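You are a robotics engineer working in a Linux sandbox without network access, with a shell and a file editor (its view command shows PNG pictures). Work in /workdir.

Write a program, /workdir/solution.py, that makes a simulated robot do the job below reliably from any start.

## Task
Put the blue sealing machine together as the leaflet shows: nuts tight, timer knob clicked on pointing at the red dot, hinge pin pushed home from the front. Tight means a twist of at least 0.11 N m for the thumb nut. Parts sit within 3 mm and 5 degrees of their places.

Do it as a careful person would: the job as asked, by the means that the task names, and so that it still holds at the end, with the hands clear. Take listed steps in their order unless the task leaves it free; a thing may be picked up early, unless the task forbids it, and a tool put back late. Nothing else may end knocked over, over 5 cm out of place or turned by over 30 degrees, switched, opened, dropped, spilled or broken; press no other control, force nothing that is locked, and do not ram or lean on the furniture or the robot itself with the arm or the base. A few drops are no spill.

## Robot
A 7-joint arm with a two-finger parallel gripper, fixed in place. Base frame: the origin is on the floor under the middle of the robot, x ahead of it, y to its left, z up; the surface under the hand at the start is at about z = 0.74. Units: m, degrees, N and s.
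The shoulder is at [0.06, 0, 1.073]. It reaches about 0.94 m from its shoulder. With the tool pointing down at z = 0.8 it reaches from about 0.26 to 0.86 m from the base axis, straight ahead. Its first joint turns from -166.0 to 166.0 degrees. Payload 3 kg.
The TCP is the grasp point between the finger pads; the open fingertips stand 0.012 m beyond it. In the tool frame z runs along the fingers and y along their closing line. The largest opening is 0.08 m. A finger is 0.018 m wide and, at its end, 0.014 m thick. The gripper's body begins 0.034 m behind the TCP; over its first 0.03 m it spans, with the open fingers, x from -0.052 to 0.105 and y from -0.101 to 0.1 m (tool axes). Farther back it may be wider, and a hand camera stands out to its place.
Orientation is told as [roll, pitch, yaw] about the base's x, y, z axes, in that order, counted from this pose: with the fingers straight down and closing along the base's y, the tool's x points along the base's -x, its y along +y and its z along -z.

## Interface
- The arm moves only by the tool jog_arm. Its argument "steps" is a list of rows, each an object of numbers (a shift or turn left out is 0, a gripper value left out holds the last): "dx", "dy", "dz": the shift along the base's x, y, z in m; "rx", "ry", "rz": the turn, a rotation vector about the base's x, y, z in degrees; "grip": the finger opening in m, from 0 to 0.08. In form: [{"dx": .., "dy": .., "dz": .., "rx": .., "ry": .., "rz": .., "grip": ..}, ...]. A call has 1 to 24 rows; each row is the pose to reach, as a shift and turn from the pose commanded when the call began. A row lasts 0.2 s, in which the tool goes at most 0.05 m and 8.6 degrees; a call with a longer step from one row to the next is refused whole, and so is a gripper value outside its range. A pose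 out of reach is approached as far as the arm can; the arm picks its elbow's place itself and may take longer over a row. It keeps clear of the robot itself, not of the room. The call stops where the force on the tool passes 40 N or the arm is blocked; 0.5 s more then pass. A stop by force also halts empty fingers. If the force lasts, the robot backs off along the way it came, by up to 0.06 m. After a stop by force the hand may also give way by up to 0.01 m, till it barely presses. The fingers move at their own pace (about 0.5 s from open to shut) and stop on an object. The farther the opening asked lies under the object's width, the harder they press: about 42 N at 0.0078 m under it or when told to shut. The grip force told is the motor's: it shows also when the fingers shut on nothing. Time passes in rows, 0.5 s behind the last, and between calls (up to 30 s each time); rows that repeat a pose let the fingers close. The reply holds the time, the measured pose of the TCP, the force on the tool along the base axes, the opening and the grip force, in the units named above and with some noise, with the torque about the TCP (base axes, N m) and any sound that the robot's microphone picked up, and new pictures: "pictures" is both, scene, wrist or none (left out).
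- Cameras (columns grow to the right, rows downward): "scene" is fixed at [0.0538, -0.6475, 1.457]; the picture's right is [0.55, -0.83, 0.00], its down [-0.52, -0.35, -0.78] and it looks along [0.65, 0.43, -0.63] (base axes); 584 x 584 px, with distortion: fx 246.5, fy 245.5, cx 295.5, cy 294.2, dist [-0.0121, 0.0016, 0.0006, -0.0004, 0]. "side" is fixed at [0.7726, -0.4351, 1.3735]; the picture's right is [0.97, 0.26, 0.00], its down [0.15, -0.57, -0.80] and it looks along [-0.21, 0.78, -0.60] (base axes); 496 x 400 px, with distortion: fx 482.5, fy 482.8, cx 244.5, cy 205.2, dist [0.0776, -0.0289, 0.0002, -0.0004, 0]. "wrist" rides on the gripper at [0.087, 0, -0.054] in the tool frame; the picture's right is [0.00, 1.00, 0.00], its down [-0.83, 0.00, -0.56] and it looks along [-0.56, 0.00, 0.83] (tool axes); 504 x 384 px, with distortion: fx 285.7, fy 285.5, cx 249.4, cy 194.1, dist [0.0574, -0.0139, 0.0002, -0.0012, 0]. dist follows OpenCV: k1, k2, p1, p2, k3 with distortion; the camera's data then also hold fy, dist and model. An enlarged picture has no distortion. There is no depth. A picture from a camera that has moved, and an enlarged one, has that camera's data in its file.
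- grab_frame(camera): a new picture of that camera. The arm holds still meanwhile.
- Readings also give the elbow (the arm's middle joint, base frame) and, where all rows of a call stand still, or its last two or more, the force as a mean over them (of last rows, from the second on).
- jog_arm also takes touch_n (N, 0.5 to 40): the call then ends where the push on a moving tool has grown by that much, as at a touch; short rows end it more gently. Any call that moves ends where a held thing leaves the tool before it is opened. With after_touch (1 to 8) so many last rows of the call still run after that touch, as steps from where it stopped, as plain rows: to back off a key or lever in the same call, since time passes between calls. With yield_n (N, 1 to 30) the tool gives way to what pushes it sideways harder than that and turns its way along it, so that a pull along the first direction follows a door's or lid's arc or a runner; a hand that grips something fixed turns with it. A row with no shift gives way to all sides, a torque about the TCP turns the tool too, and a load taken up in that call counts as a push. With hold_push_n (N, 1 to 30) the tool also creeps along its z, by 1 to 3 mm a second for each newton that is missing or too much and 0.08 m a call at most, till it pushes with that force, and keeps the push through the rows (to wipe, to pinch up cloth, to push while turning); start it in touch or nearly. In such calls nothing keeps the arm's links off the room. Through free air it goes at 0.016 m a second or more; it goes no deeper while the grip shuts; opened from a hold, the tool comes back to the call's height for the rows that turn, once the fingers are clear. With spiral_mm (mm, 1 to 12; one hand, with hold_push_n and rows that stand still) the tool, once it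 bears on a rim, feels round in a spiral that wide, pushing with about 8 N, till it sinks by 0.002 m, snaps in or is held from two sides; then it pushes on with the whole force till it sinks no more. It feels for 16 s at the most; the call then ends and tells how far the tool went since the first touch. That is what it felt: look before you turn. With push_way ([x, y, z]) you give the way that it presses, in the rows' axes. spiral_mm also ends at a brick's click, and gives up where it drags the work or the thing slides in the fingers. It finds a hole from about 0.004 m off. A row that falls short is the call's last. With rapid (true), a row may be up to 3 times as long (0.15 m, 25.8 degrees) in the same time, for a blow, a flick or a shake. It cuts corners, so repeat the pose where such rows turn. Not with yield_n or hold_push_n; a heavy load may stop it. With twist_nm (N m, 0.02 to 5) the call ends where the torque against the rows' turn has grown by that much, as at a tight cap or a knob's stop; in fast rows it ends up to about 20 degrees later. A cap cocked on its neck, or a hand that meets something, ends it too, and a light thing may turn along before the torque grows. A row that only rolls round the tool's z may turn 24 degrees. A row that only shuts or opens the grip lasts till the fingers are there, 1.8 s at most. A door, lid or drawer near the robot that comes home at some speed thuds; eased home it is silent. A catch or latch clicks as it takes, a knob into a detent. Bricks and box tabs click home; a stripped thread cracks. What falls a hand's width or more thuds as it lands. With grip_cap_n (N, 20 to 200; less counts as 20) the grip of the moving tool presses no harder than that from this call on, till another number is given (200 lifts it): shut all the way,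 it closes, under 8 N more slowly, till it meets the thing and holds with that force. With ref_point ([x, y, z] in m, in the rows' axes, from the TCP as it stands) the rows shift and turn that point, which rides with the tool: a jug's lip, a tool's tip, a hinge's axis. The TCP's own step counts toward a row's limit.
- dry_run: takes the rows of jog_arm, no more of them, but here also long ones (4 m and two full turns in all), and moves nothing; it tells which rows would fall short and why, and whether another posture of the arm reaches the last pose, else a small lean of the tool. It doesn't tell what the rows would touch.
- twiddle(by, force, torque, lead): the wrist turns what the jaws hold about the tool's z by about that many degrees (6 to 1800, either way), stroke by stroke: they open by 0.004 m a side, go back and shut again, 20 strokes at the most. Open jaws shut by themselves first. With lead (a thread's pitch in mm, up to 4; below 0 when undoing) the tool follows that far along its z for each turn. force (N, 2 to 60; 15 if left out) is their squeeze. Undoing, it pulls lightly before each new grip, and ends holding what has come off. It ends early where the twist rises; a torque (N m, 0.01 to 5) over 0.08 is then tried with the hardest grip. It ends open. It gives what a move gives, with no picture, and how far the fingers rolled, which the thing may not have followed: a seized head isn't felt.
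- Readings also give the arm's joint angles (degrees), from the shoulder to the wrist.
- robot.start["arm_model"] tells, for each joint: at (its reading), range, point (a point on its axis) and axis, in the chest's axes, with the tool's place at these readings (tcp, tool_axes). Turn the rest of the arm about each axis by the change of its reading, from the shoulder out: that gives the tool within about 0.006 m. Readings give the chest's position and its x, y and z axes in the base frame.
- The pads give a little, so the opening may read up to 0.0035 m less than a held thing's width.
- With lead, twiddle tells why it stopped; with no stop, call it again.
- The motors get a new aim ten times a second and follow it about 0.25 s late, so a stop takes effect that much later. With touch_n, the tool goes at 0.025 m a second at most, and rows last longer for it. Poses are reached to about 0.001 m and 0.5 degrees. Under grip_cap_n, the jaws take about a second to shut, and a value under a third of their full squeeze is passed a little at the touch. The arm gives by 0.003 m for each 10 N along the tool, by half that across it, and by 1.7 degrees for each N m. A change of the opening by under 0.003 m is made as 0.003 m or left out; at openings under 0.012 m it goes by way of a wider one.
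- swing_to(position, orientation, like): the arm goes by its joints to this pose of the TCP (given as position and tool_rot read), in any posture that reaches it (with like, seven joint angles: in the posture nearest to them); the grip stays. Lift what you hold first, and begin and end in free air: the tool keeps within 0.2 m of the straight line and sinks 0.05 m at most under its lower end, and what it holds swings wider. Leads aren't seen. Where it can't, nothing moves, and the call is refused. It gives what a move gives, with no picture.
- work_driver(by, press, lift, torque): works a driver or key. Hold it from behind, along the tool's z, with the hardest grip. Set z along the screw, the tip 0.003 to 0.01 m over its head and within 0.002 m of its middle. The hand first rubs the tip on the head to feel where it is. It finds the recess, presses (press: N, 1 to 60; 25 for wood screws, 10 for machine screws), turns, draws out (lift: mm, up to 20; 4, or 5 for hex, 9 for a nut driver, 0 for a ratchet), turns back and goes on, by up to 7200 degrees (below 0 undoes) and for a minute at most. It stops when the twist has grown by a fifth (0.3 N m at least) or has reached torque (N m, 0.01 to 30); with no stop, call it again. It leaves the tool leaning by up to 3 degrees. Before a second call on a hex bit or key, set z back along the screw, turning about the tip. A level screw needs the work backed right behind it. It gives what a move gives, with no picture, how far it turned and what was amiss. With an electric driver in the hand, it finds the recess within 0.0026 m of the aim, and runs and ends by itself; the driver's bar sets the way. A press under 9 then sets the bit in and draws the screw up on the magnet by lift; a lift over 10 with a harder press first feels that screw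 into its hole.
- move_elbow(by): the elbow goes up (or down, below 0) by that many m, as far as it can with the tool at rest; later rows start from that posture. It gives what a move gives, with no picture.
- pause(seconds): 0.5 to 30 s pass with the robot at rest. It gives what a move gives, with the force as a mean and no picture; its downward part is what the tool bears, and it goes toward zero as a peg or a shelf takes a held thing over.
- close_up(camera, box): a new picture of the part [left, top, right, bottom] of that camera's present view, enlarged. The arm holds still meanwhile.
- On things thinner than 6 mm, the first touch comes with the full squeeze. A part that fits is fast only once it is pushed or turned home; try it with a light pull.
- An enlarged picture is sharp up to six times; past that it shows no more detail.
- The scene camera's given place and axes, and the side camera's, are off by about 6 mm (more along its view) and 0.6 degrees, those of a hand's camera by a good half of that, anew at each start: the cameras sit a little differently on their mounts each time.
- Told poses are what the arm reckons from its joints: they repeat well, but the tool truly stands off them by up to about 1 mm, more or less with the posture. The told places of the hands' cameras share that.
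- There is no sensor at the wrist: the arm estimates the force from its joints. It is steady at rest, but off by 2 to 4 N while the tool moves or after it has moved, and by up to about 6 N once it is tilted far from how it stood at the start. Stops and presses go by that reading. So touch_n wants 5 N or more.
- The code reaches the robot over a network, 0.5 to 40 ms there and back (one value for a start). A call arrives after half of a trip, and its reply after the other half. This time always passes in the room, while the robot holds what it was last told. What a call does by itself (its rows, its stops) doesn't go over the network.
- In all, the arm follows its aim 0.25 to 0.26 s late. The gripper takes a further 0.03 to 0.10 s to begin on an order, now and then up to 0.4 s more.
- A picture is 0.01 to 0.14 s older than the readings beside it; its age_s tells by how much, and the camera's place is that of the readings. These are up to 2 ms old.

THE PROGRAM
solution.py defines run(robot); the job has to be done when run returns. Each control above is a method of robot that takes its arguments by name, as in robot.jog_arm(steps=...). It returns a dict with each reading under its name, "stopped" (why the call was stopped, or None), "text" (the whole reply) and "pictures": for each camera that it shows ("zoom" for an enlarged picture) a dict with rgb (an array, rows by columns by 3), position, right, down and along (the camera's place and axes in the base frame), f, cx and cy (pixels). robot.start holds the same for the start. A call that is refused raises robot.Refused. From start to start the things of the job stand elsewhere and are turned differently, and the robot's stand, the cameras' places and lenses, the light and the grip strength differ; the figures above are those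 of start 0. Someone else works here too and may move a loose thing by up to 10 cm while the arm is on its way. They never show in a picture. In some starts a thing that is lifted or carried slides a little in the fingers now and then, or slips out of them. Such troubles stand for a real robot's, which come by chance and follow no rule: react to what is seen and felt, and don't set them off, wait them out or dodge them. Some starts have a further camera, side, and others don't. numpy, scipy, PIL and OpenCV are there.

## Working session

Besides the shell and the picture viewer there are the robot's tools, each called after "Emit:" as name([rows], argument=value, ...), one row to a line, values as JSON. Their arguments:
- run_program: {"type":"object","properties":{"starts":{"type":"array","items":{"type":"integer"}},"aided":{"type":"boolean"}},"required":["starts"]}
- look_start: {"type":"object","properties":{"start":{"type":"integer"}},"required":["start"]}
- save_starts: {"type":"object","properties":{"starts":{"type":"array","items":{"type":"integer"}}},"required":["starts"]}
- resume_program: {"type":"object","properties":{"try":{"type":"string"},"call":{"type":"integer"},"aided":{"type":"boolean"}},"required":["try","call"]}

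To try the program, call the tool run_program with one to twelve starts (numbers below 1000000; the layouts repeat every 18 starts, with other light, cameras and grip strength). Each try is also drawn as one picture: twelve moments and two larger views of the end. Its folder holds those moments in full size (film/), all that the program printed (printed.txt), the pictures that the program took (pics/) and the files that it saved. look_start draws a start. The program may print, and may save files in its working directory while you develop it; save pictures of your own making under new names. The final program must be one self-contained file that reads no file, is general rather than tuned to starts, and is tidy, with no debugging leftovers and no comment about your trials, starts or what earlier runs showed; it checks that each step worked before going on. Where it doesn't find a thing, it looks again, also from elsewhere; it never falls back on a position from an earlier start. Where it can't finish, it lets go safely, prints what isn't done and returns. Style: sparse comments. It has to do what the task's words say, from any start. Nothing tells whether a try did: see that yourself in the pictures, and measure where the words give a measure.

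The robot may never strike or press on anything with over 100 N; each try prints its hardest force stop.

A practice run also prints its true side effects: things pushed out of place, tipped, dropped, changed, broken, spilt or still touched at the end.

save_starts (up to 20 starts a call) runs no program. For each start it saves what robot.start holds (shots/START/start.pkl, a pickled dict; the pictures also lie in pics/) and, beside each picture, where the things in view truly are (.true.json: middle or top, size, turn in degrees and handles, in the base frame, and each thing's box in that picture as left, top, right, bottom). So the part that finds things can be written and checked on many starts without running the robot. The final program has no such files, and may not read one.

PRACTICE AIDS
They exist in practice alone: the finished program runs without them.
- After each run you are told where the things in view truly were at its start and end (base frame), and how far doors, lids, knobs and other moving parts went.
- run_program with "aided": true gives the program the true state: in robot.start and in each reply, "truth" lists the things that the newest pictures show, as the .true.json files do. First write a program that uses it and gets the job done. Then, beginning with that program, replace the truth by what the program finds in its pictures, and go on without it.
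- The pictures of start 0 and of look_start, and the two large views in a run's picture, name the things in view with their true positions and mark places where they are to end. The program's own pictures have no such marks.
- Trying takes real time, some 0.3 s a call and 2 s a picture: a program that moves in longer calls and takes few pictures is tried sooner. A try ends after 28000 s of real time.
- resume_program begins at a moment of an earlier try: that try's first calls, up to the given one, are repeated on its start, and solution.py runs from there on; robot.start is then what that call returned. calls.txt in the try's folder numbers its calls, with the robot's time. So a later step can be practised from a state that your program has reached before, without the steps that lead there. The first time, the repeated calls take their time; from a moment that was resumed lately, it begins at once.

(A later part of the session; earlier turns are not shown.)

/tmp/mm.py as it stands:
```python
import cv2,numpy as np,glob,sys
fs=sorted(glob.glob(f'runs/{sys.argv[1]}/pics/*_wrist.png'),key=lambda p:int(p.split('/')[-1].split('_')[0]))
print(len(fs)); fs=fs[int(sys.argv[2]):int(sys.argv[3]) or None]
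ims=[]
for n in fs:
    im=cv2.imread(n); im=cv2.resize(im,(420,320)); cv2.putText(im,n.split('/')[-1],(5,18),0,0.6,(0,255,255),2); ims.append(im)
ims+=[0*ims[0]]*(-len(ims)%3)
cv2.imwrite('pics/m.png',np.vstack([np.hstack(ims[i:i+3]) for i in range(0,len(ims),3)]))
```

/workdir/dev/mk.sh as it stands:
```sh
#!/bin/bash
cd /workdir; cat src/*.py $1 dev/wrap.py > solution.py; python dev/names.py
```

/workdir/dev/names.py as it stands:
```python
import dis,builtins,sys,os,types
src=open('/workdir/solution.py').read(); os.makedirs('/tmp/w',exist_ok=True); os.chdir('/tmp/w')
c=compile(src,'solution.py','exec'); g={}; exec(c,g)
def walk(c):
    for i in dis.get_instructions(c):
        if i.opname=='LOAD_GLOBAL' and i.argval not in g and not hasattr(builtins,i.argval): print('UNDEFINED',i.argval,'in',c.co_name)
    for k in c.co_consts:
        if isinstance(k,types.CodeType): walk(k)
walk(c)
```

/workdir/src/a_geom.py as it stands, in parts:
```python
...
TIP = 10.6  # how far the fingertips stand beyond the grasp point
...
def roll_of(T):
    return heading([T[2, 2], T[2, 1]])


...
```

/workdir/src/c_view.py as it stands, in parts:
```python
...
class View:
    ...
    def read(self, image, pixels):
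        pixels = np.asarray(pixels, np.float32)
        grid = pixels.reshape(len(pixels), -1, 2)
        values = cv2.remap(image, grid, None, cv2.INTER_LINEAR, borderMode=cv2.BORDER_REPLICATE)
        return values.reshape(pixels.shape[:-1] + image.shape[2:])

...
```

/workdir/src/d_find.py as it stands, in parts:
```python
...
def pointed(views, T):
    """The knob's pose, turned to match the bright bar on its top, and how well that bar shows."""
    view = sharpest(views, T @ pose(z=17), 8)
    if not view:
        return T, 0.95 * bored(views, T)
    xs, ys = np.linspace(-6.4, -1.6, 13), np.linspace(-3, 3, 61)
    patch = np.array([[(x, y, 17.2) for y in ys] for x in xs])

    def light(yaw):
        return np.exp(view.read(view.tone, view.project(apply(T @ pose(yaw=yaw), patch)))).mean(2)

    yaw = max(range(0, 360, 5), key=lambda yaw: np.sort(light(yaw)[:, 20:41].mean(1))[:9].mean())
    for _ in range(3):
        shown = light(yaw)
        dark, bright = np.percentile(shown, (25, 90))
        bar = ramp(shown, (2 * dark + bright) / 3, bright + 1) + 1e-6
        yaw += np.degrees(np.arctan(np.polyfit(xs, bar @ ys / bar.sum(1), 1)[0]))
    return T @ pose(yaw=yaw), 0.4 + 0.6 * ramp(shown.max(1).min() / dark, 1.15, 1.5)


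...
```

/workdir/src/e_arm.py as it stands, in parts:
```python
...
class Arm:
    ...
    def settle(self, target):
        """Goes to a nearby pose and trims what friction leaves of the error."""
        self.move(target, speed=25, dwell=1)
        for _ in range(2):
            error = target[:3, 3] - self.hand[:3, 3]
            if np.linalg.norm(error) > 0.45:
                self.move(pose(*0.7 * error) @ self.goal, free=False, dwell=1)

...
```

```bash
cd /workdir && cat src/h_job.py
```

```text
# ---------------------------------------------------------------- the assembly

NUT_SEAT, NUT_TRAVEL, LEAD = 4.1, 4.6, 0.8
ATTEMPTS = 10


class Job(Handler):
    def __init__(self, robot):
        super().__init__(robot)

        def either_way(y, z):
            return [pose(0, y, z, yaw, 0, roll) for yaw in (0, 180) for roll in (0, -4, 4, -8, 8)]

        self.steps = [(kind, self.lay, either_way(0, z)) for kind, z in ((BAR, 0), (WIRE, 5), (COVER, 0))]
        self.steps += [(PLATE, self.lay, either_way(y, 1.1)) for y in (25.5, -25.5)]
        self.steps += [(NUT, self.screw_on, [pose(x, y, NUT_SEAT, yaw) for yaw in range(0, 360, 15)]) for x, y in STUDS]
        self.steps += [(COVER, self.check_cover, [])]
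        self.steps += [(KNOB, self.click_on, [pose(111, -29, 0.5)]), (LEVER, self.lay, [pose(-145, 0, 28)]),
                       (PIN, self.push_in, [pose(-145, -20.6, 28, 90)])]
        self.begun = None  # a part that is on the machine but not yet fast

    def assemble(self):
        if self.base is None:  # dev
            self.survey()
            self.take_stock()
        while self.steps:
            self.persist(*self.steps[0])
            self.steps.pop(0)
            self.begun, self.caution, self.misses = None, 0.0, []

    def persist(self, kind, fit, seats):
        searches = 0
        for attempt in range(ATTEMPTS):
            try:
                note('STEP',len(self.steps),kind.name); checkpoint(self)
                if attempt:
                    self.regroup(seats, regrip=attempt % 2 == 0)
                return fit(kind, seats)
            except Trouble as trouble:
                note('TROUBLE',trouble)
                self.caution = self.caution + 6 if isinstance(trouble, Bump) else self.caution / 2
                searches += isinstance(trouble, Missing)
                if attempt == ATTEMPTS - 1 or searches == 2:
                    raise

    def regroup(self, seats, regrip):
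        if self.held and not self.still_held():
            self.lose(self.held, self.arm.hand[:3, 3])
        if not self.held:
            self.arm.grip(self.arm.opening + 8)
            return
        self.travel(self.aloft(self.arm.goal))
        with suppress(Trouble):
            self.refit_held(self.held_views())
        if regrip:
            self.set_down(seats)

    def withdraw(self):
        self.regroup((), regrip=True)
        self.travel(self.drawn_in(raised(self.aloft(self.arm.goal), 60), 60), grip=80)

    def hand_for(self, seat):
        return self.base.pose @ seat @ inv(self.in_hand)

    def held_at(self, seat):
        return inv(self.base.pose @ seat) @ self.arm.hand @ self.in_hand

    def line_up(self, seat, mark):
        """Brings the held part to a pose on the base, watching both. mark is a point of the base to enlarge."""
        arm = self.arm
        aside = 55 * np.sign(apply(inv(self.base.pose), arm.shoulder)[1]) if self.held.kind is LEVER else 0
        self.travel(self.hand_for(pose(0, aside, 45) @ seat))
        above = self.held_views(apply(self.base.pose, mark))
        self.refit_held(above)
        if not self.refit_base(above, 3):
            self.recover_base()
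            self.travel(self.hand_for(raised(seat, 45)))
            above = []
        for lift in (4, 0, 0):
            target = self.hand_for(raised(seat, lift))
            if not self.within_reach(target, 2) or self.tightness(target, self.held) == np.inf:
                raise Trouble(f"the {self.held.kind.name} has slid too far in the fingers")
            arm.move(target, speed=70, dwell=1)
            views = self.held_views(apply(self.base.pose, mark))
            slid = self.refit_held(views)
            self.refit_base(views + above)
            if slid < 2:
                break
        arm.settle(self.hand_for(seat))
        note('lined',self.held_at(seat),'slack',arm.slack(arm.hand))

    def misplacement(self, thing, seat, views):
        """Measures a part that has been let go. Returns how far it is from its seat, in mm and degrees."""
        kind = thing.kind
        thing.pose = self.base.pose @ seat
        self.refit_base(views)
        lean, place = 60 / (kind.size + 30), self.base.pose @ seat
        sigma = [1.5, 1.0, 1.5, 0.01 if kind is PIN else 1.0, lean, 2 * lean if kind.fold else 0.01]
        thing.pose, share = locate(views, kind, place, sigma, self.bodies(thing))
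        note('INSPECT',kind.name,inv(place)@thing.pose,share)
        if share < 0.3:
            return np.inf, np.inf
        return np.linalg.norm(thing.middle - apply(place, kind.middle)), gap(thing.pose, place)[1]

    def inspect(self, thing, seat, within=2.2):
        """Books a part as fitted if it is seen to sit in its place."""
        middle = apply(self.base.pose @ seat, thing.kind.middle)
        for twist in (None, 0, 70):
            if twist is not None:
                self.travel(self.viewpoint(middle, 60 + thing.kind.size / 4, self.arm.bearing(middle) + twist), grip=80)
            off, turned = self.misplacement(thing, seat, self.views_of(middle, size=40 + thing.kind.size))
            if off < within and turned < 3.5:
                thing.pose, thing.fitted = self.base.pose @ seat, True
                return True
        return False

    def lies_in_place(self, thing, seats):
        level = [seat for seat in seats if not tilt_of(seat)]
        seat = min(level, key=lambda seat: gap(thing.pose, self.base.pose @ seat)[1])
        return max(gap(thing.pose, self.base.pose @ seat)) < 4 and self.inspect(thing, seat)

    def lower(self, seat, hover, mark):
        """Lowers the held part to where it can be let go, stepping aside if it lands on an edge."""
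        arm, kind = self.arm, self.held.kind
        cloud, top = hand_skin(round(arm.opening + 8)), GRIPS[kind].drop
        drops = np.arange(0.2 + tilt_of(seat) / 4, top, 0.3)
        drop = next((z for z in drops if self.room(self.hand_for(raised(seat, z)), cloud) > 0.2), top)
        for aside in (0, 0.8, -0.8):
            if aside:
                arm.settle(self.hand_for(pose(0, aside, hover) @ seat))
            arm.move(self.hand_for(pose(0, aside, drop) @ seat), speed=10, touch=6, free=False)
            slid = self.refit_held(self.held_views(apply(self.base.pose, mark)))
            at = self.held_at(seat)
            note('lay',aside,drop,at,arm.force,arm.reply['stopped'])
            if (apply(at, kind.middle) - kind.middle)[2] < drop + 2 and tilt_of(at) < 3:
                return
            if slid > 2:
                break
        raise Trouble(f"the {kind.name} doesn't go down")

    def lay(self, kind, seats):
        if not self.held and self.lies_in_place(self.choose(kind), seats):
            return
        seat = self.fetch(kind, seats)
        end = np.sign(apply(seat @ inv(self.in_hand), [-90, 0, 0])[0])
        mark = {PLATE: (55 * end, seat[1, 3], 15), COVER: (80 * end, 0, 12)}.get(kind, (95 * end, 0, 14))
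        hover = {COVER: 10, LEVER: 34}.get(kind, 17 - seat[2, 3])
        self.line_up(raised(seat, hover), mark)
        self.lower(seat, hover, mark)
        thing = self.release(70)
        if not self.inspect(thing, pose(*seat[:3, 3], yaw_of(seat))):
            self.lose(thing, thing.middle)
            raise Trouble(f"the {kind.name} doesn't sit in its place")

    # ------------------------------------------------------------ thumb nuts

    def slip_on(self, seat, below):
        """Lowers the held part over its stud or shaft, to less than `below` mm above its seat."""
        arm = self.arm
        arm.move(self.hand_for(raised(seat, 1.5)), speed=7, touch=6, free=False)
        for feel in (False, True):
            if feel:
                arm.feel_down()
            self.refit_held(self.views_of(apply(arm.hand, [0, 0, -8])))
            note('slip on',self.held_at(seat),arm.force)
            if self.held_at(seat)[2, 3] < below:
                return
        raise Trouble(f"the {self.held.kind.name} doesn't go on")

    def start_nut(self, seats):
        seat = self.fetch(NUT, seats)
        self.line_up(raised(seat, 18 - NUT_SEAT), (*seat[:2, 3], 14))
        self.slip_on(seat, NUT_TRAVEL + 2.5)
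        self.begun = self.release(rise=0)
        self.begun.fitted = True

    def nut_height(self, nut, seat):
        views = self.views_of(nut.middle)
        self.refit_base(views)
        T, _ = locate(views, NUT, nut.pose, [0.15, 0.15, 2, 0.2, 0.2, 0.01], self.bodies(nut))
        height = (inv(self.base.pose @ seat) @ T)[2, 3]
        nut.pose = self.base.pose @ raised(seat, height)
        return height

    def stroke(self, nut):
        """Hand poses 10 degrees apart that turn a nut clockwise, leaning only where room or reach is short."""
        longest, centre = [], apply(nut.pose, [0, 0, 14.5])
        for lean in (0, -7, 7, -13, 13, -18, 18, -23, 23):
            run = []
            for twist in range(180, -91, -10):
                T = pose(z=abs(lean) / 6) @ pose(*centre, self.arm.bearing(centre) + twist, lean) @ pose(z=TIP - 6)
                run = run + [T] if self.within_reach(T, 6) and self.tightness(T, nut) < 4 else []
                longest = max(longest, run, key=len)
            if len(longest) > 8:
                break
        if len(longest) < 5:
            raise Trouble("there is no room to turn the thumb nut")
        return longest[max(0, len(longest) - 18):][:17]

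    def screw_on(self, kind, seats):
        if self.begun:
            self.travel(raised(self.stroke(self.begun)[0], 25), grip=26)
            self.refit_base(self.views_of(), 3)
        else:
            self.start_nut(seats)
        arm, nut, seat, forced = self.arm, self.begun, seats[0], 0
        for count in range(14):
            height, stroke = self.nut_height(nut, seat), self.stroke(nut)
            note('nut height',height,len(stroke),stroke[0])
            if height < -2.2:
                self.lose(nut, nut.middle)
                self.begun = None
                raise Trouble(f"the {kind.name} has not taken the thread")
            if count == 0 and min(gap(arm.hand, T)[1] for T in stroke) > 7:
                self.travel(raised(stroke[0], 22), grip=26)
                arm.move(stroke[0], speed=40)
            forced += self.tighten(stroke) if height < 0.9 else 0
            if forced > 1:
                break
            for _ in range(round(np.clip(36 * (height - 0.1) / LEAD, 16, 64) / (len(stroke) - 1))):
                arm.move(*self.way_back(stroke), spin=True)
                arm.sweep(stroke[::-2][::-1], 13, 26)
        else:
            raise Trouble(f"the {kind.name} doesn't come tight")
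        arm.move(raised(arm.goal, 30), speed=90, dwell=1)
        if not self.inspect(nut, seat):
            raise Trouble(f"the {kind.name} doesn't sit in its place")

    def way_back(self, stroke):
        nearest = np.argmin([gap(self.arm.hand, T)[1] for T in stroke])
        return stroke[:max(nearest, 1):2][::-1]

    def tighten(self, stroke):
        """Turns with the hardest grip. A tight nut stays behind, and its corners force the fingers apart."""
        arm, forced = self.arm, 0
        arm.move(*self.way_back(stroke), spin=True)
        arm.grip(0)
        narrowest = arm.opening
        log=[]
        for T in stroke[1:]:
            arm.move(T, free=False)
            log.append((round(arm.opening,1),arm.reply['torque'][2]))
            narrowest = min(narrowest, arm.opening)
            forced += arm.opening > narrowest + 0.55
            if forced == 2:
                break
        note('tighten',log,arm.reply['finger_force'],'crack' in arm.heard)
        arm.grip(26)
        return forced

    def check_cover(self, kind, _):
        """Nothing but the plates keeps the cover from creeping lengthwise; if it has, it is slid back."""
        arm, cover = self.arm, self.all_of(kind)[0]
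        holds = [pose(0, 0, 5.5 + abs(pitch) / 6, yaw, pitch) @ pose(z=TIP) for yaw in (0, 180) for pitch in (0, -6, 6)]
        hold = min(holds, key=lambda hold: self.awkwardness(cover.pose @ hold) + tilt_of(hold))
        self.travel(self.freed(raised(cover.pose @ hold, 70)), grip=gape(cover))
        views = self.views_of(apply(cover.pose @ hold, [-80, 0, -TIP]), size=70)
        self.refit_base(views)
        T, share = locate(views, kind, cover.pose, [8, 1, 0.5, 0.3, 0.3, 0.5], self.bodies(cover))
        crept = (inv(cover.pose) @ T)[0, 3]
        note('crept',crept,share)
        if share > 0.4 and abs(crept) > 2:
            start = cover.pose @ pose(crept) @ hold
            arm.move(raised(start, 20), speed=100)
            arm.move(start, speed=20, touch=7, free=False)
            arm.grip(0)
            self.slide(cover.pose @ hold)
            note('slid',inv(cover.pose@hold)@arm.hand,arm.force,arm.opening)
            arm.grip(gape(cover))
            raise Trouble(f"the {kind.name} has crept from its place")

    # ------------------------------------------------------------ push fits

    def press_home(self, way, limit):
        """Pushes on by small steps until something snaps in, or the force reaches a limit."""
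        arm, before = self.arm, self.arm.force
        for _ in range(24):
            note('press',arm.hand,arm.force)
            if arm.snapped() or (before - arm.force) @ way > limit:
                break
            arm.move(pose(*0.8 * way) @ arm.goal, free=False)
        return arm.snapped()

    def click_on(self, kind, seats):
        arm = self.arm
        if not self.begun:
            seat = self.fetch(kind, seats)
            self.line_up(raised(seat, 12), (111, -29, 10))
            arm.heard = ""
            self.slip_on(seat, 4)
            arm.move(self.hand_for(raised(seat, 0.5)), speed=7, free=False)
            if not self.press_home(-self.base.pose[:3, 2], 30):
                raise Trouble(f"the {kind.name} doesn't click on")
            self.begun = self.release(40)
            self.begun.fitted = True
        if not self.inspect(self.begun, seats[0]):
            self.set_pointer(self.begun, seats[0])
            raise Trouble(f"the {kind.name} doesn't point at the red dot")

    def set_pointer(self, knob, seat):
        arm, place = self.arm, self.base.pose @ seat
        error = np.clip(yaw_of(inv(place) @ knob.pose), -15, 15)
        start = place @ pose(yaw=error) @ inv(self.in_hand)
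        self.travel(raised(start, 22), grip=28)
        arm.move(start, speed=20, touch=7, free=False)
        arm.grip(14)
        arm.move(self.hand_for(seat), free=False, dwell=1)
        note('set pointer',error,arm.reply['torque'])
        arm.grip(28)
        arm.move(raised(arm.goal, 40), speed=90, dwell=1)

    def start_pin(self, seats):
        arm, seat = self.arm, self.fetch(PIN, seats)
        self.line_up(seat @ pose(-PIN_TRAVEL - 4), seat[:3, 3])
        for rise in (0, 2, -2, 4, -4):
            arm.move(self.hand_for(seat @ pose(-PIN_TRAVEL, 0, rise)), speed=20, dwell=1)
            self.slide(self.hand_for(seat @ pose(-17, 0, rise)))
            note('pin in',rise,self.held_at(seat),arm.force)
            if self.held_at(seat)[0, 3] > -24 and self.still_held():
                self.begun = self.release(rise=0)
                self.begun.fitted = True
                return
            arm.move(self.hand_for(seat @ pose(-PIN_TRAVEL - 4, 0, rise)), speed=20, free=False)
            views = self.held_views()
            self.refit_held(views)
            self.refit_base(views)
        raise Trouble("the hinge pin doesn't find its hole")

    def push_in(self, kind, seats):
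        """The pin is let go part of the way in, so that the holes line it up, and pushed on by its end."""
        arm, seat = self.arm, seats[0]
        if self.begun:
            self.travel(self.hand_for(seat @ pose(-PIN_TRAVEL)))
        else:
            self.start_pin(seats)
            arm.move(self.hand_for(seat @ pose(-PIN_TRAVEL)), speed=40)
        arm.grip(2)
        self.slide(self.hand_for(seat))
        note('pushed',inv(self.base.pose@seat)@arm.hand,arm.force,arm.snapped())
        arm.move(pose(*-4 * (self.base.pose @ seat)[:3, 0]) @ arm.goal, speed=20)
        arm.move(raised(arm.goal, 25), raised(self.hand_for(seat), 55), speed=90, grip=60, dwell=1)
        if not self.inspect(self.begun, seat, 1.3):
            raise Trouble(f"the {kind.name} isn't home")


def run(robot):
    job = Job(robot)
    try:
        job.assemble()
    except (Trouble, robot.Refused) as trouble:
        print(f"Gave up: {trouble}. Not fitted: {', '.join(kind.name for kind, _, seats in job.steps if seats)}.")
    try:
        job.withdraw()
    except Trouble as trouble:
        print(f"Could not withdraw: {trouble}.")
```

```bash
cd /workdir && head -1 /tmp/exp.py > /tmp/blob.py && tail -n +2 /tmp/exp.py > /tmp/expc.py && cp solution.py /tmp/final_now.py && cmp /tmp/final_now.py dev/final_046.py; dev/mk.sh /tmp/exp.py | cut -c1-300
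```

```text
(no output)
```

Emit:
resume_program(try="046_start206", call=744)

```text
start 206: the program ran to its end; ended at 1007 s after 45 calls; force stops 0; side effects: none; picture: runs/057_start206/film.png
truly, at the start (base frame, m): sealer base middle [0.799, 0.281, 0.788], turned -97.0 degrees; insulating bar middle [0.609, 0.618, 0.754], turned 4.0 degrees; heating wire middle [0.615, 0.527, 0.753], turned 4.0 degrees; wire cover middle [0.612, 0.572, 0.756], turned 4.0 degrees; clamp plate middle [0.606, 0.661, 0.753], turned 4.0 degrees; clamp plate middle [0.618, 0.487, 0.753], turned 4.0 degrees; pressing arm middle [0.637, 0.286, 0.755], turned -70.0 degrees; hinge pin middle [0.564, 0.074, 0.767], turned -101.0 degrees; thumb nut middle [0.665, 0.098, 0.747], turned 92.0 degrees; thumb nut middle [0.682, -0.025, 0.747], turned 137.0 degrees; thumb nut middle [0.723, 0.076, 0.747], turned 102.0 degrees; thumb nut middle [0.626, 0.106, 0.747], turned 103.0 degrees; timer knob middle [0.822, 0.041, 0.748], turned -9.0 degrees
truly, at the end (base frame, m): sealer base middle [0.793, 0.281, 0.788], turned -98.0 degrees; insulating bar middle [0.79, 0.261, 0.8], turned 82.0 degrees; heating wire middle [0.79, 0.262, 0.804], turned 82.0 degrees; wire cover middle [0.79, 0.262, 0.802], turned 82.0 degrees; clamp plate middle [0.765, 0.264, 0.801], turned 82.0 degrees; clamp plate middle [0.815, 0.257, 0.801], turned 82.0 degrees; pressing arm middle [0.543, 0.275, 0.754], turned -104.0 degrees; hinge pin middle [0.564, 0.074, 0.767], turned -101.0 degrees; thumb nut middle [0.773, 0.319, 0.81], turned 55.0 degrees; thumb nut middle [0.823, 0.312, 0.81], turned 148.0 degrees; thumb nut middle [0.758, 0.21, 0.81], turned 72.0 degrees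; thumb nut middle [0.808, 0.203, 0.81], turned 75.0 degrees; timer knob middle [0.746, 0.155, 0.807], turned -96.0 degrees; pin block middle [0.564, 0.073, 0.761], turned -101.0 degrees; parts rest middle [0.612, 0.573, 0.746], turned -86.0 degrees; tartlet insert middle [0.575, -0.116, 0.751], turned -91.0 degrees
<577.1 407.4 751.3|r179.7 p-0.3 y-102.6> [547.77 275.87 752.35] 0.43585214
<585.4 405.7 751.0|r178.8 p-0.3 y-102.7> [555.84 274.2  751.97] 0.42299685
<591.1 404.5 751.3|r179.8 p-0.3 y-102.3> [562.3  272.82 752.1 ] 0.43074572
```

```bash
cd /workdir && grep -v "refit" runs/057_start206/log.txt | cut -c1-220; python /tmp/mm.py 057_start206 0 9
```

```text
[748 t930] FOUND <577.1 407.4 751.3|r179.7 p-0.3 y-102.6> [547.77 275.87 752.35] [0.32, 0.22, 0.19, 0.28, 0.14, 0.44, 0.03, 0.05, 0.22, 0.05, 0.0, 0.08]
[750 t942] roll at False <0.4 -0.2 -0.1|r-0.1 p-0.3 y0.1> [-0.9  0.4  0.7]
[751 t942] roll grip 11.40 <0.3 -0.3 0.2|r0.0 p0.0 y0.1> [-2.4  0.9  0.5]
[753 t944] roll up 11.40
[753 t944] roll room 4.52
[755 t947] roll down True 0.10 [0.2 1.9 2.6] 11.40
[757 t949] roll open None [2.  1.9 1.2] 27.40
[763 t959] FOUND <585.4 405.7 751.0|r178.8 p-0.3 y-102.7> [555.84 274.2  751.97] [0.28, 0.28, 0.15, 0.35, 0.08, 0.42, 0.05, 0.02, 0.07, 0.04, 0.24, 0.07]
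[765 t970] roll at False <-0.1 0.3 0.2|r0.0 p0.0 y-0.1> [-1.7  2.2  2.1]
[766 t971] roll grip 11.40 <-0.1 0.2 0.2|r0.1 p0.0 y0.3> [-1.6  1.5  2.2]
[768 t973] roll up 11.40
[768 t973] roll room 4.38
[770 t976] roll down False -0.03 [-0.1  1.9  4.7] 11.40
[772 t977] roll open None [0.7 1.  2.2] 27.50
[778 t988] FOUND <591.1 404.5 751.3|r179.8 p-0.3 y-102.3> [562.3  272.82 752.1 ] [0.3, 0.25, 0.18, 0.33, 0.04, 0.43, 0.11, 0.19, 0.25, 0.05, 0.25, 0.07]
[780 t998] roll at False <0.1 0.2 -0.2|r0.1 p0.0 y-0.2> [-0.4  2.3  2.7]
[781 t999] roll grip 11.40 <0.1 0.1 -0.1|r0.2 p0.0 y-0.2> [-0.2  1.9  2.9]
[783 t1001] roll up 11.40
[783 t1001] roll room 4.39
[785 t1004] roll down True 0.36 [1.2 1.8 1.8] 11.40
[787 t1006] roll open None [-0.1  1.  -0.3] 27.00
[789 t1007] end 120.34 20.79
18
```

View /workdir/pics/m.png

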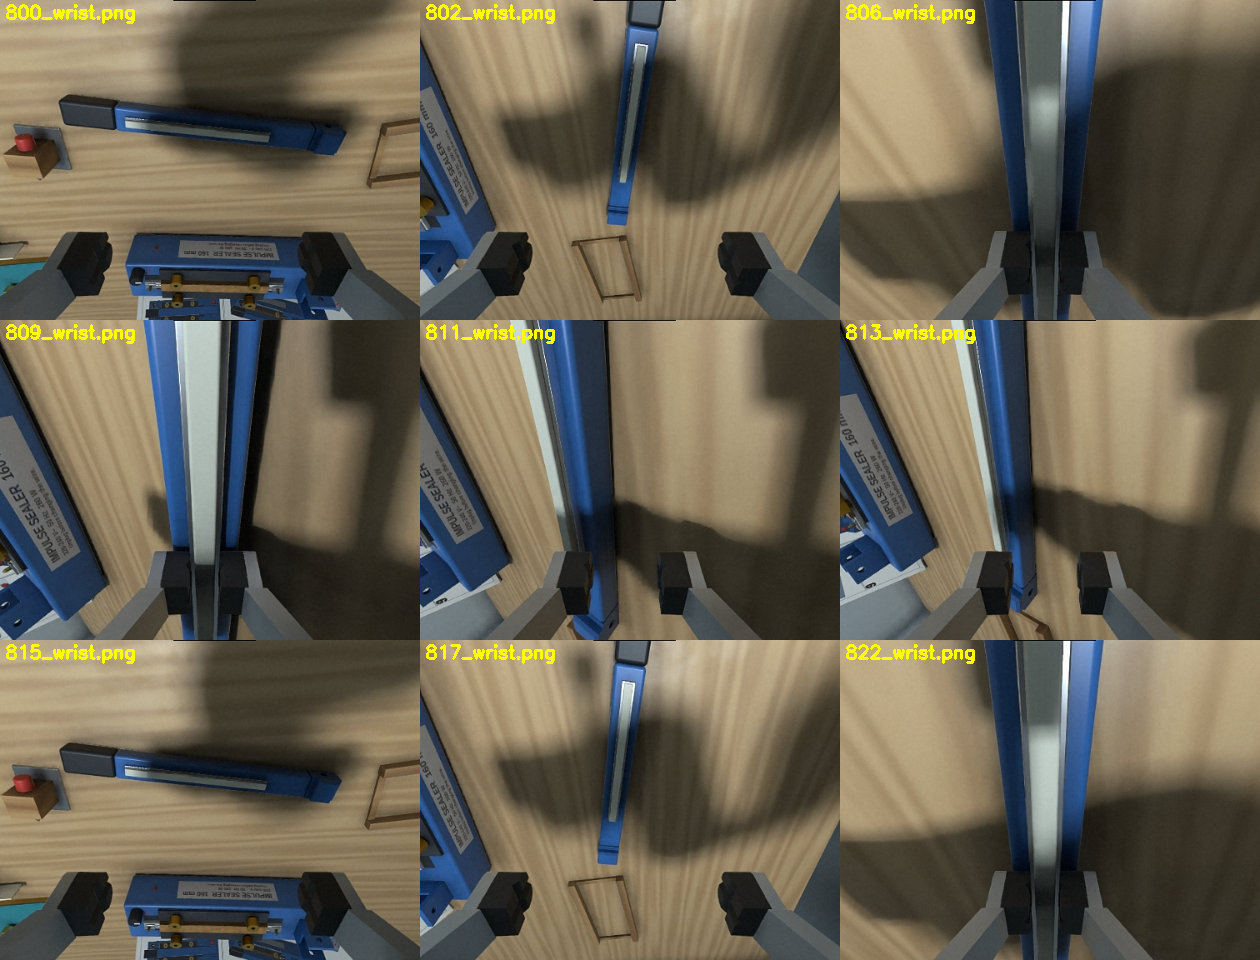

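```bash
cd /workdir && python - <<'P'
s=open('/tmp/expc.py').read()
s=s.replace("(20 if side else 22)+TIP","(20 if side else 24)+TIP")
s=s.replace("enumerate((0,0.5,1.5,3.5,6,8),1)","enumerate((0,0.5,1.5,3.5,6,8) if side else (0,0,-0.3,-1,-2,-2),1)")
s=s.replace("at(35,","at(A,").replace("a=j.arm; side=abs(roll_of(t.pose))<135","a=j.arm; side=abs(roll_of(t.pose))<135; A=35 if side else 37")
s=s.replace("for _ in range(3):","for _ in range(2):").replace("if abs(r)<60: break","if abs(r)<135: break")
open('/tmp/expc.py','w').write(s)
P
cat /tmp/blob.py /tmp/expc.py > /tmp/exp.py; dev/mk.sh /tmp/exp.py | cut -c1-300
```

```text
(no output)
```

Emit:
resume_program(try="046_start206", call=744)

```text
start 206: the program ran to its end; ended at 958 s after 19 calls; force stops 0; side effects: none; picture: runs/058_start206/film.png
truly, at the start (base frame, m): sealer base middle [0.799, 0.281, 0.788], turned -97.0 degrees; insulating bar middle [0.609, 0.618, 0.754], turned 4.0 degrees; heating wire middle [0.615, 0.527, 0.753], turned 4.0 degrees; wire cover middle [0.612, 0.572, 0.756], turned 4.0 degrees; clamp plate middle [0.606, 0.661, 0.753], turned 4.0 degrees; clamp plate middle [0.618, 0.487, 0.753], turned 4.0 degrees; pressing arm middle [0.637, 0.286, 0.755], turned -70.0 degrees; hinge pin middle [0.564, 0.074, 0.767], turned -101.0 degrees; thumb nut middle [0.665, 0.098, 0.747], turned 92.0 degrees; thumb nut middle [0.682, -0.025, 0.747], turned 137.0 degrees; thumb nut middle [0.723, 0.076, 0.747], turned 102.0 degrees; thumb nut middle [0.626, 0.106, 0.747], turned 103.0 degrees; timer knob middle [0.822, 0.041, 0.748], turned -9.0 degrees
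truly, at the end (base frame, m): sealer base middle [0.793, 0.281, 0.788], turned -98.0 degrees; insulating bar middle [0.79, 0.261, 0.8], turned 82.0 degrees; heating wire middle [0.79, 0.262, 0.804], turned 82.0 degrees; wire cover middle [0.79, 0.262, 0.802], turned 82.0 degrees; clamp plate middle [0.765, 0.264, 0.801], turned 82.0 degrees; clamp plate middle [0.815, 0.257, 0.801], turned 82.0 degrees; pressing arm middle [0.534, 0.278, 0.754], turned -103.0 degrees; hinge pin middle [0.564, 0.074, 0.767], turned -101.0 degrees; thumb nut middle [0.773, 0.319, 0.81], turned 55.0 degrees; thumb nut middle [0.823, 0.312, 0.81], turned 148.0 degrees; thumb nut middle [0.758, 0.21, 0.81], turned 72.0 degrees; thumb nut middle [0.808, 0.203, 0.81], turned 75.0 degrees; timer knob middle [0.746, 0.155, 0.807], turned -96.0 degrees; pin block middle [0.564, 0.073, 0.761], turned -101.0 degrees; parts rest middle [0.612, 0.573, 0.746], turned -86.0 degrees; tartlet insert middle [0.575, -0.116, 0.751], turned -91.0 degrees
<577.1 407.5 751.3|r178.8 p-0.4 y-102.6> [547.69 275.93 752.46] 0.46180806
<568.6 409.1 755.4|r-89.7 p-0.1 y-103.3> [537.2  277.97 755.55] 0.7038369
```

```bash
cd /workdir && grep -v "refit" runs/058_start206/log.txt | cut -c1-220; python /tmp/mm.py 058_start206 2 8
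```

```text
[748 t930] FOUND <577.1 407.5 751.3|r178.8 p-0.4 y-102.6> [547.69 275.93 752.46] [0.34, 0.22, 0.07, 0.19, 0.12, 0.46, 0.06, 0.06, 0.22, 0.02, 0.01, 0.05]
[750 t941] roll at False <-0.2 0.0 -0.3|r-0.2 p0.0 y0.1> [0.1 0.7 1.1]
[751 t942] roll grip 11.40 <-0.1 0.0 -0.1|r-0.2 p0.0 y-0.0> [-0.1  0.7  1.2]
[753 t944] roll up 11.40
[753 t944] roll room 1.50
[755 t946] roll down False 0.02 [0.5 1.  2.9] 11.40
[757 t948] roll open None [-0.6  1.2  1.5] 27.70
[763 t958] FOUND <568.6 409.1 755.4|r-89.7 p-0.1 y-103.3> [537.2  277.97 755.55] [0.57, 0.2, 0.51, 0.39, 0.7, 0.36, 0.54, 0.23, 0.46, 0.39, 0.69, 0.39]
[763 t958] end 48.01 13.83
8
```

View /workdir/pics/m.png

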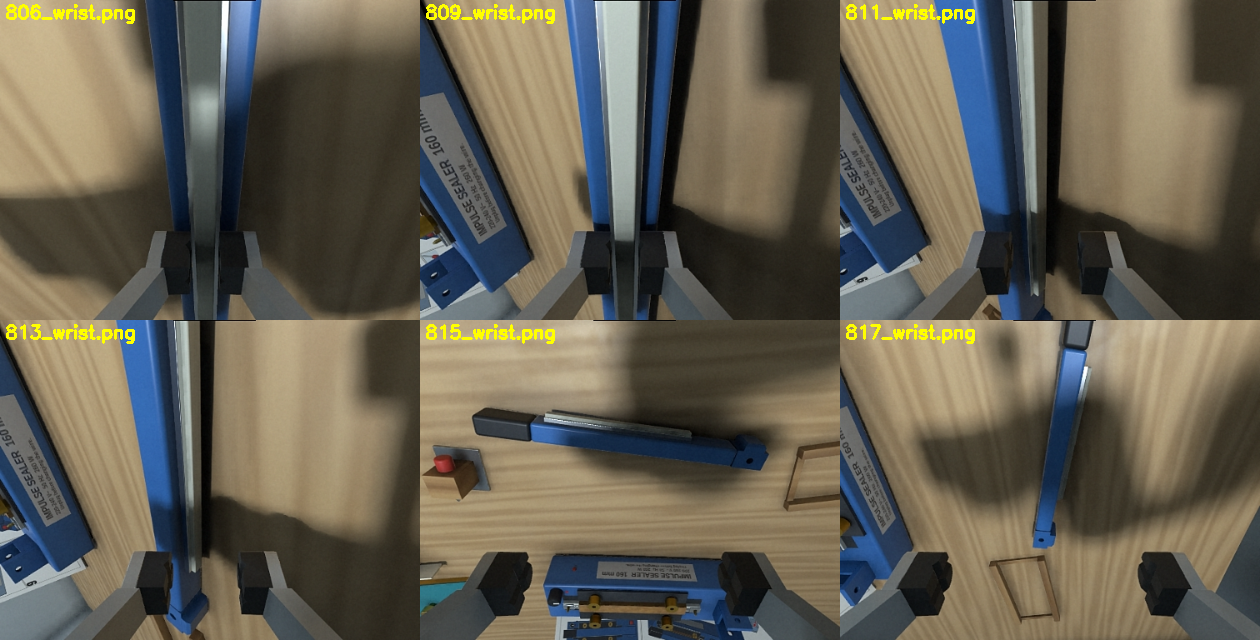

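```bash
cd /workdir && cp -r src /tmp/src_046 && grep -h "confirm pressing" runs/04[457]_*/log.txt | sed 's/<[^>]*>//g' | awk '{print $6,$7}' | tr '\n' ';'; echo; grep "study pressing" runs/0[34]*/log.txt | cut -c1-200 | tail -20; cat dev/replay.py | cut -c1-220; cat dev/sub.py; cat src/c_view.py | sed -n 1,146p
```

```text
0.60 0.62;0.87 0.84;0.90 0.90;0.59 0.81;0.91 0.91;0.83 0.85;0.15 0.94;0.97 0.97;0.77 0.73;0.55 0.54;0.89 0.90;0.76 0.76;0.49 0.97;0.84 0.83;0.99 0.99;0.96 0.97;0.48 0.81;0.89 0.89;0.39 0.44;0.82 0.74;0.36 0.88;0.88 0.90;0.71 0.73;0.79 0.81;0.83 0.83;0.85 0.85;0.78 0.93;0.96 0.97;0.87 0.85;0.56 0.56;0.91 0.64;0.00 0.00;0.71 0.71;0.68 0.63;0.94 0.94;0.89 0.82;
runs/033_start72/log.txt:[687 t879] study pressing arm <437.7 503.8 760.1|r-1.7 p-0.2 y-86.0> [0.77, 0.77, 0.25, 0.7, 0.41, 0.18, 0.64]
runs/033_start75/log.txt:[712 t921] study pressing arm <469.7 357.6 759.9|r0.3 p-0.2 y-13.7> [0.86, 0.86, 0.65, 0.57, 0.61, 0.51, 0.76]
runs/033_start87/log.txt:[680 t857] study pressing arm <585.3 327.5 759.8|r-0.6 p-0.1 y-158.6> [0.67, 0.66, 0.28, 0.36, 0.4, 0.27, 0.72]
runs/044_start102/log.txt:[772 t1003] study pressing arm <615.8 261.3 759.5|r-0.1 p-0.1 y-149.8> [0.77, 0.76, 0.48, 0.62, 0.63, 0.51, 0.73]
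runs/044_start109/log.txt:[702 t855] study pressing arm <661.3 199.7 760.2|r-1.0 p-0.2 y-130.7> [0.84, 0.85, 0.34, 0.66, 0.54, 0.26, 0.78]
runs/044_start111/log.txt:[702 t884] study pressing arm <407.0 406.5 759.5|r-0.5 p-0.2 y-11.5> [0.83, 0.83, 0.63, 0.61, 0.52, 0.52, 0.73]
runs/045_start114/log.txt:[723 t1023] study pressing arm <558.5 188.9 759.9|r-0.4 p-0.1 y-80.0> [0.86, 0.86, 0.54, 0.46, 0.62, 0.5, 0.76]
runs/045_start117/log.txt:[762 t1031] study pressing arm <589.2 187.6 759.4|r-0.3 p-0.1 y-88.3> [0.87, 0.87, 0.51, 0.55, 0.55, 0.47, 0.72]
runs/045_start120/log.txt:[34 t85] study pressing arm <614.3 261.3 761.1|r0.1 p0.0 y-149.8> [0.72, 0.72, 0.35, 0.5, 0.58, 0.42, 0.69]
runs/045_start129/log.txt:[692 t902] study pressing arm <832.3 341.1 760.4|r0.6 p0.1 y-108.4> [0.53, 0.53, 0.21, 0.61, 0.43, 0.19, 0.47]
runs/045_start129/log.txt:[704 t928] study pressing arm <830.7 339.2 762.1|r-0.7 p0.6 y-108.1> [0.53, 0.54, 0.31, 0.46, 0.55, 0.26, 0.46]
# usage: exec after setting RUN; gives job_at(call), view_at(call)
import os,glob,pickle
R=f'/workdir/runs/{RUN}'; os.makedirs('/tmp/w',exist_ok=True); os.chdir('/tmp/w')
exec(open('/workdir/dev/lib.py').read()); exec(open('/workdir/dev/wrap.py').read()); _LOG=sys.stdout
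class Fake:
    Refused=type('Refused',(Exception,),{})
    def __init__(s):
        f=open(R+'/replies.pkl','rb'); s.start=pickle.load(f); s.L=[]
        P=[p for p in sorted(glob.glob(R+'/pics/*.png'),key=lambda p:int(p.split('/')[-1].split('_')[0])) if not p.split('/')[-1].startswith('000_')]
        try:
            while True: s.L.append(pickle.load(f))
        except EOFError: pass
        W=[p for e in s.L for p in e[2]['pictures'].values()]
        for p,fn in zip(W,P[-len(W):]): p['file']=fn
        s.off=min([int(f[-7:-3]) for f in glob.glob(R+'/ck*')]) if 'arm_model' not in s.start or 'b64decode' in open(R+'/solution.py').read() else 0; s.i=0
    def get(s,i):
        n,k,r=s.L[i]
        for p in r['pictures'].values(): p['rgb']=cv2.imread(p['file'])[:,:,::-1]
        return n,k,r
    def __getattr__(s,name):
        def call(**k):
            n,_,r=s.get(s.i); s.i+=1; assert n==name,('diverged',s.i+s.off,n,name); return r
        return call
fake=Fake()
def job_at(c):
    c=max(k for k in [int(f[-7:-3]) for f in glob.glob(R+'/ck*')] if k<=c)
    fake.i=c-fake.off; _N[0]=c; return restore(open(R+'/ck%04d.gz'%c,'rb').read(),_Robot(fake))
def view_at(job,c):
    n,k,r=fake.get(c-1-fake.off); a=job.arm
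    o=next(e[2]['grip_width'] for e in fake.L[c-1-fake.off::-1] if 'grip_width' in e[2])*1000
    return View(list(r['pictures'].values())[0],a.camera,a.from_lens@pose(*a.pads),o)
def sub(p,*pairs):
    p='/workdir/src/'+p; s=open(p).read()
    for a,b in zip(pairs[::2],pairs[1::2]):
        assert s.count(a)>=1,a
        s=s.replace(a,b)
    open(p,'w').write(s)


# ---------------------------------------------------------------- pictures and edge fitting

class Camera:
    """What is learnt about a camera: the correction to its told pose, and how it shows the table."""

    def __init__(self):
        self.mount, self.doubt, self.wood = np.zeros(6), 6.0, None


class View:
    def __init__(self, picture, camera, to_hand=None, opening=None):
        self.rgb = np.asarray(picture["rgb"])
        self.height, self.width = self.rgb.shape[:2]
        self.focal = np.array([picture["f"], picture.get("fy") or picture["f"]], float)
        self.centre = np.array([picture["cx"], picture["cy"]], float) - 0.5
        self.dist = np.zeros(5) if picture.get("dist") is None else np.array(picture["dist"], float)
        self.told = np.eye(4)
        axes = np.column_stack([picture["right"], picture["down"], picture["along"]])
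        self.told[:3, :3] = Rotation.from_matrix(axes).as_matrix()
        self.told[:3, 3] = np.array(picture["position"]) * 1000
        self.camera, self.hand = camera, None if to_hand is None else self.told @ to_hand
        self.fingers = [] if to_hand is None else [(finger_shape(opening), self.hand)]
        self.tone = np.log(cv2.GaussianBlur(self.rgb.astype(np.float32), (0, 0), 0.7) + 20)

    @property
    def pose(self):
        return self.told @ nudge(self.camera.mount)

    @cached_property
    def colours(self):
        wood = wood_of([self]) if self.camera.wood is None else self.camera.wood
        return colour_maps(self.rgb, wood, int(36 * self.focal[0] / max(self.told[2, 3] - TABLE - 20, 60)) | 1)

    @cached_property
    def clear(self):
        """Which pixels the fingers leave free."""
        rows, columns = np.mgrid[2:self.height:4, 2:self.width:4]
        rays = (np.c_[columns.ravel(), rows.ravel()] - self.centre) / self.focal
        points = apply(self.pose, 200 * np.c_[rays, np.ones(len(rays))])
        free = np.ones(len(points), np.uint8)
        for shape, T in self.fingers:
            free[shape.hides(T, self.pose[:3, 3], points, 2.0)] = 0
        return cv2.resize(free.reshape(rows.shape), (self.width, self.height), interpolation=cv2.INTER_NEAREST) > 0

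    @cached_property
    def edges(self):
        """Thin edge strength for eight directions of the edge's normal."""
        dx, dy = (cv2.Sobel(self.tone, cv2.CV_32F, k, 1 - k, scale=1 / 8) for k in (1, 0))
        slopes = np.stack([np.linalg.norm(float(np.cos(t)) * dx + float(np.sin(t)) * dy, axis=2)
                           for t in np.arange(8) * np.pi / 8])
        slopes = np.maximum(slopes - np.roll(slopes, 4, axis=0), 0)
        return np.stack([(s / (cv2.dilate(s, np.ones((3, 3))) + 0.02)) ** 2 for s in slopes])

    def project(self, points):
        local = apply(inv(self.pose), points)
        depth = np.maximum(local[..., 2], 1.0)
        x, y = (local[..., 0] / depth).clip(-2, 2), (local[..., 1] / depth).clip(-2, 2)
        k1, k2, p1, p2, k3 = self.dist
        r2 = np.minimum(x * x + y * y, 3.0)
        gain = 1 + r2 * (k1 + r2 * (k2 + r2 * k3))
        u = x * gain + 2 * p1 * x * y + p2 * (r2 + 2 * x * x)
        v = y * gain + p1 * (r2 + 2 * y * y) + 2 * p2 * x * y
        return np.stack([u, v], -1) * self.focal + self.centre

    def inside(self, pixels, border=3):
        return ((pixels >= border) & (pixels <= [self.width - 1 - border, self.height - 1 - border])).all(-1)

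    def read(self, image, pixels):
        pixels = np.asarray(pixels, np.float32)
        grid = pixels.reshape(len(pixels), -1, 2)
        values = cv2.remap(image, grid, None, cv2.INTER_LINEAR, borderMode=cv2.BORDER_REPLICATE)
        return values.reshape(pixels.shape[:-1] + image.shape[2:])

    def shows(self, points, others=(), margin=1.0):
        eye = self.pose[:3, 3]
        seen = self.inside(self.project(points))
        for shape, T in self.fingers + list(others):
            seen[seen] = ~shape.hides(T, eye, points[seen], margin)
        return seen

    def edges_of(self, shape, T, others=()):
        """Visible samples in the shape's frame, with their pixels, normals and pixels per mm."""
        eye = self.pose[:3, 3]
        sight = shape.points - apply(inv(T), eye)
        aside = np.cross(shape.tangents, unit(sight))
        local = shape.points + unit(aside) * shape.radii[:, None]
        points = apply(T, local)
        seen = self.shows(points, others) & (np.linalg.norm(aside, axis=1) > 0.2)
        seen[seen] = ~shape.hides(T, eye, points[seen], -0.12)
        pixels = self.project(points[seen])
        along = unit(self.project(apply(T, local[seen] + 0.1 * shape.tangents[seen])) - pixels)
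        scale = self.focal[0] / np.linalg.norm(sight[seen], axis=1)
        return local[seen], pixels, along[:, ::-1] * [1, -1], scale

    def match(self, shape, T, reach, others=()):
        """For each visible sample, the likeliest picture edge within `reach` mm."""
        local, pixels, normals, scale = self.edges_of(shape, T, others)
        if not len(local):
            return local, pixels, normals, scale, scale
        span = np.clip(reach * scale, 2.0, 40.0)
        steps = np.arange(-np.ceil(span.max()) - 1.5, np.ceil(span.max()) + 2, 0.5)
        line = pixels[:, None] + steps[:, None] * normals[:, None]
        aside = normals[:, None, ::-1] * [1, -1]
        profile = sum(self.read(self.tone, line + k * aside) for k in (-1.3, 0, 1.3)) / 3
        light = np.exp(profile)
        slope = np.linalg.norm(light[:, 2:] - light[:, :-2], axis=2)
        contrast = np.linalg.norm(profile[:, 3:-1] - profile[:, 1:-3], axis=2)
        left, mid, right = slope[:, :-2], slope[:, 1:-1], slope[:, 2:]
        offsets = steps[2:-2] + 0.25 * (right - left) / np.maximum(2 * mid - left - right, 1e-6)
        peak = (mid > left) & (mid >= right) & (np.abs(steps[2:-2]) <= span[:, None])
        merit = peak * contrast / (contrast + 0.15) * np.exp(-(steps[2:-2] / span[:, None]) ** 2)
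        best = np.arange(len(local)), merit.argmax(1)
        weight = peak[best] * np.clip((contrast[best] - 0.025) / 0.06, 0, 1)
        return local, pixels + (offsets[best] * peak[best])[:, None] * normals, normals, scale, weight


def adjust(sights, sigma, reaches, start=None):
    """Robust least squares over edge matches.

    sights(x) lists (view, shape, pose, others) for parameters x; sigma is the prior on each parameter.
    Returns x, the share of visible samples that lie on an edge (for the worse of the first two
    parameters) and their number.
    """
    sigma = np.asarray(sigma, float)
    x = np.zeros(len(sigma)) if start is None else start

    def misses(x):
        return np.concatenate([((view.project(apply(T, m[0])) - m[1]) * m[2]).sum(1)
                               for (view, _, T, _), m in zip(sights(x), matches)])

    for reach in reaches:
        matches = [view.match(shape, T, reach, others) for view, shape, T, others in sights(x)]
        scale, weight = (np.concatenate([m[k] for m in matches]) for k in (3, 4))
        if len(weight) < 8:
            return x, 0.0, 0
        origin, base = x.copy(), misses(x)
        J = np.column_stack([(misses(x + 0.01 * e) - base) / 0.01 for e in np.eye(len(x))])
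        for shrink in (1.0, 0.7, 0.5, 0.35, 0.25):
            miss = base + J @ (x - origin)
            w = weight / (1 + (miss / np.maximum(0.5, 0.6 * shrink * reach * scale)) ** 2) ** 2 / 4
            x = x - np.linalg.solve(J.T * w @ J + np.diag(sigma ** -2), J.T * w @ miss + x / sigma ** 2)
    good = (np.abs(misses(x)) < np.maximum(0.9, 0.35 * scale)) & (weight > 0.3)
    bearing = (J[:, :2] / scale[:, None]) ** 2 + 0.02
    return x, float((good @ bearing / bearing.sum(0)).min()), int(good.sum())
```

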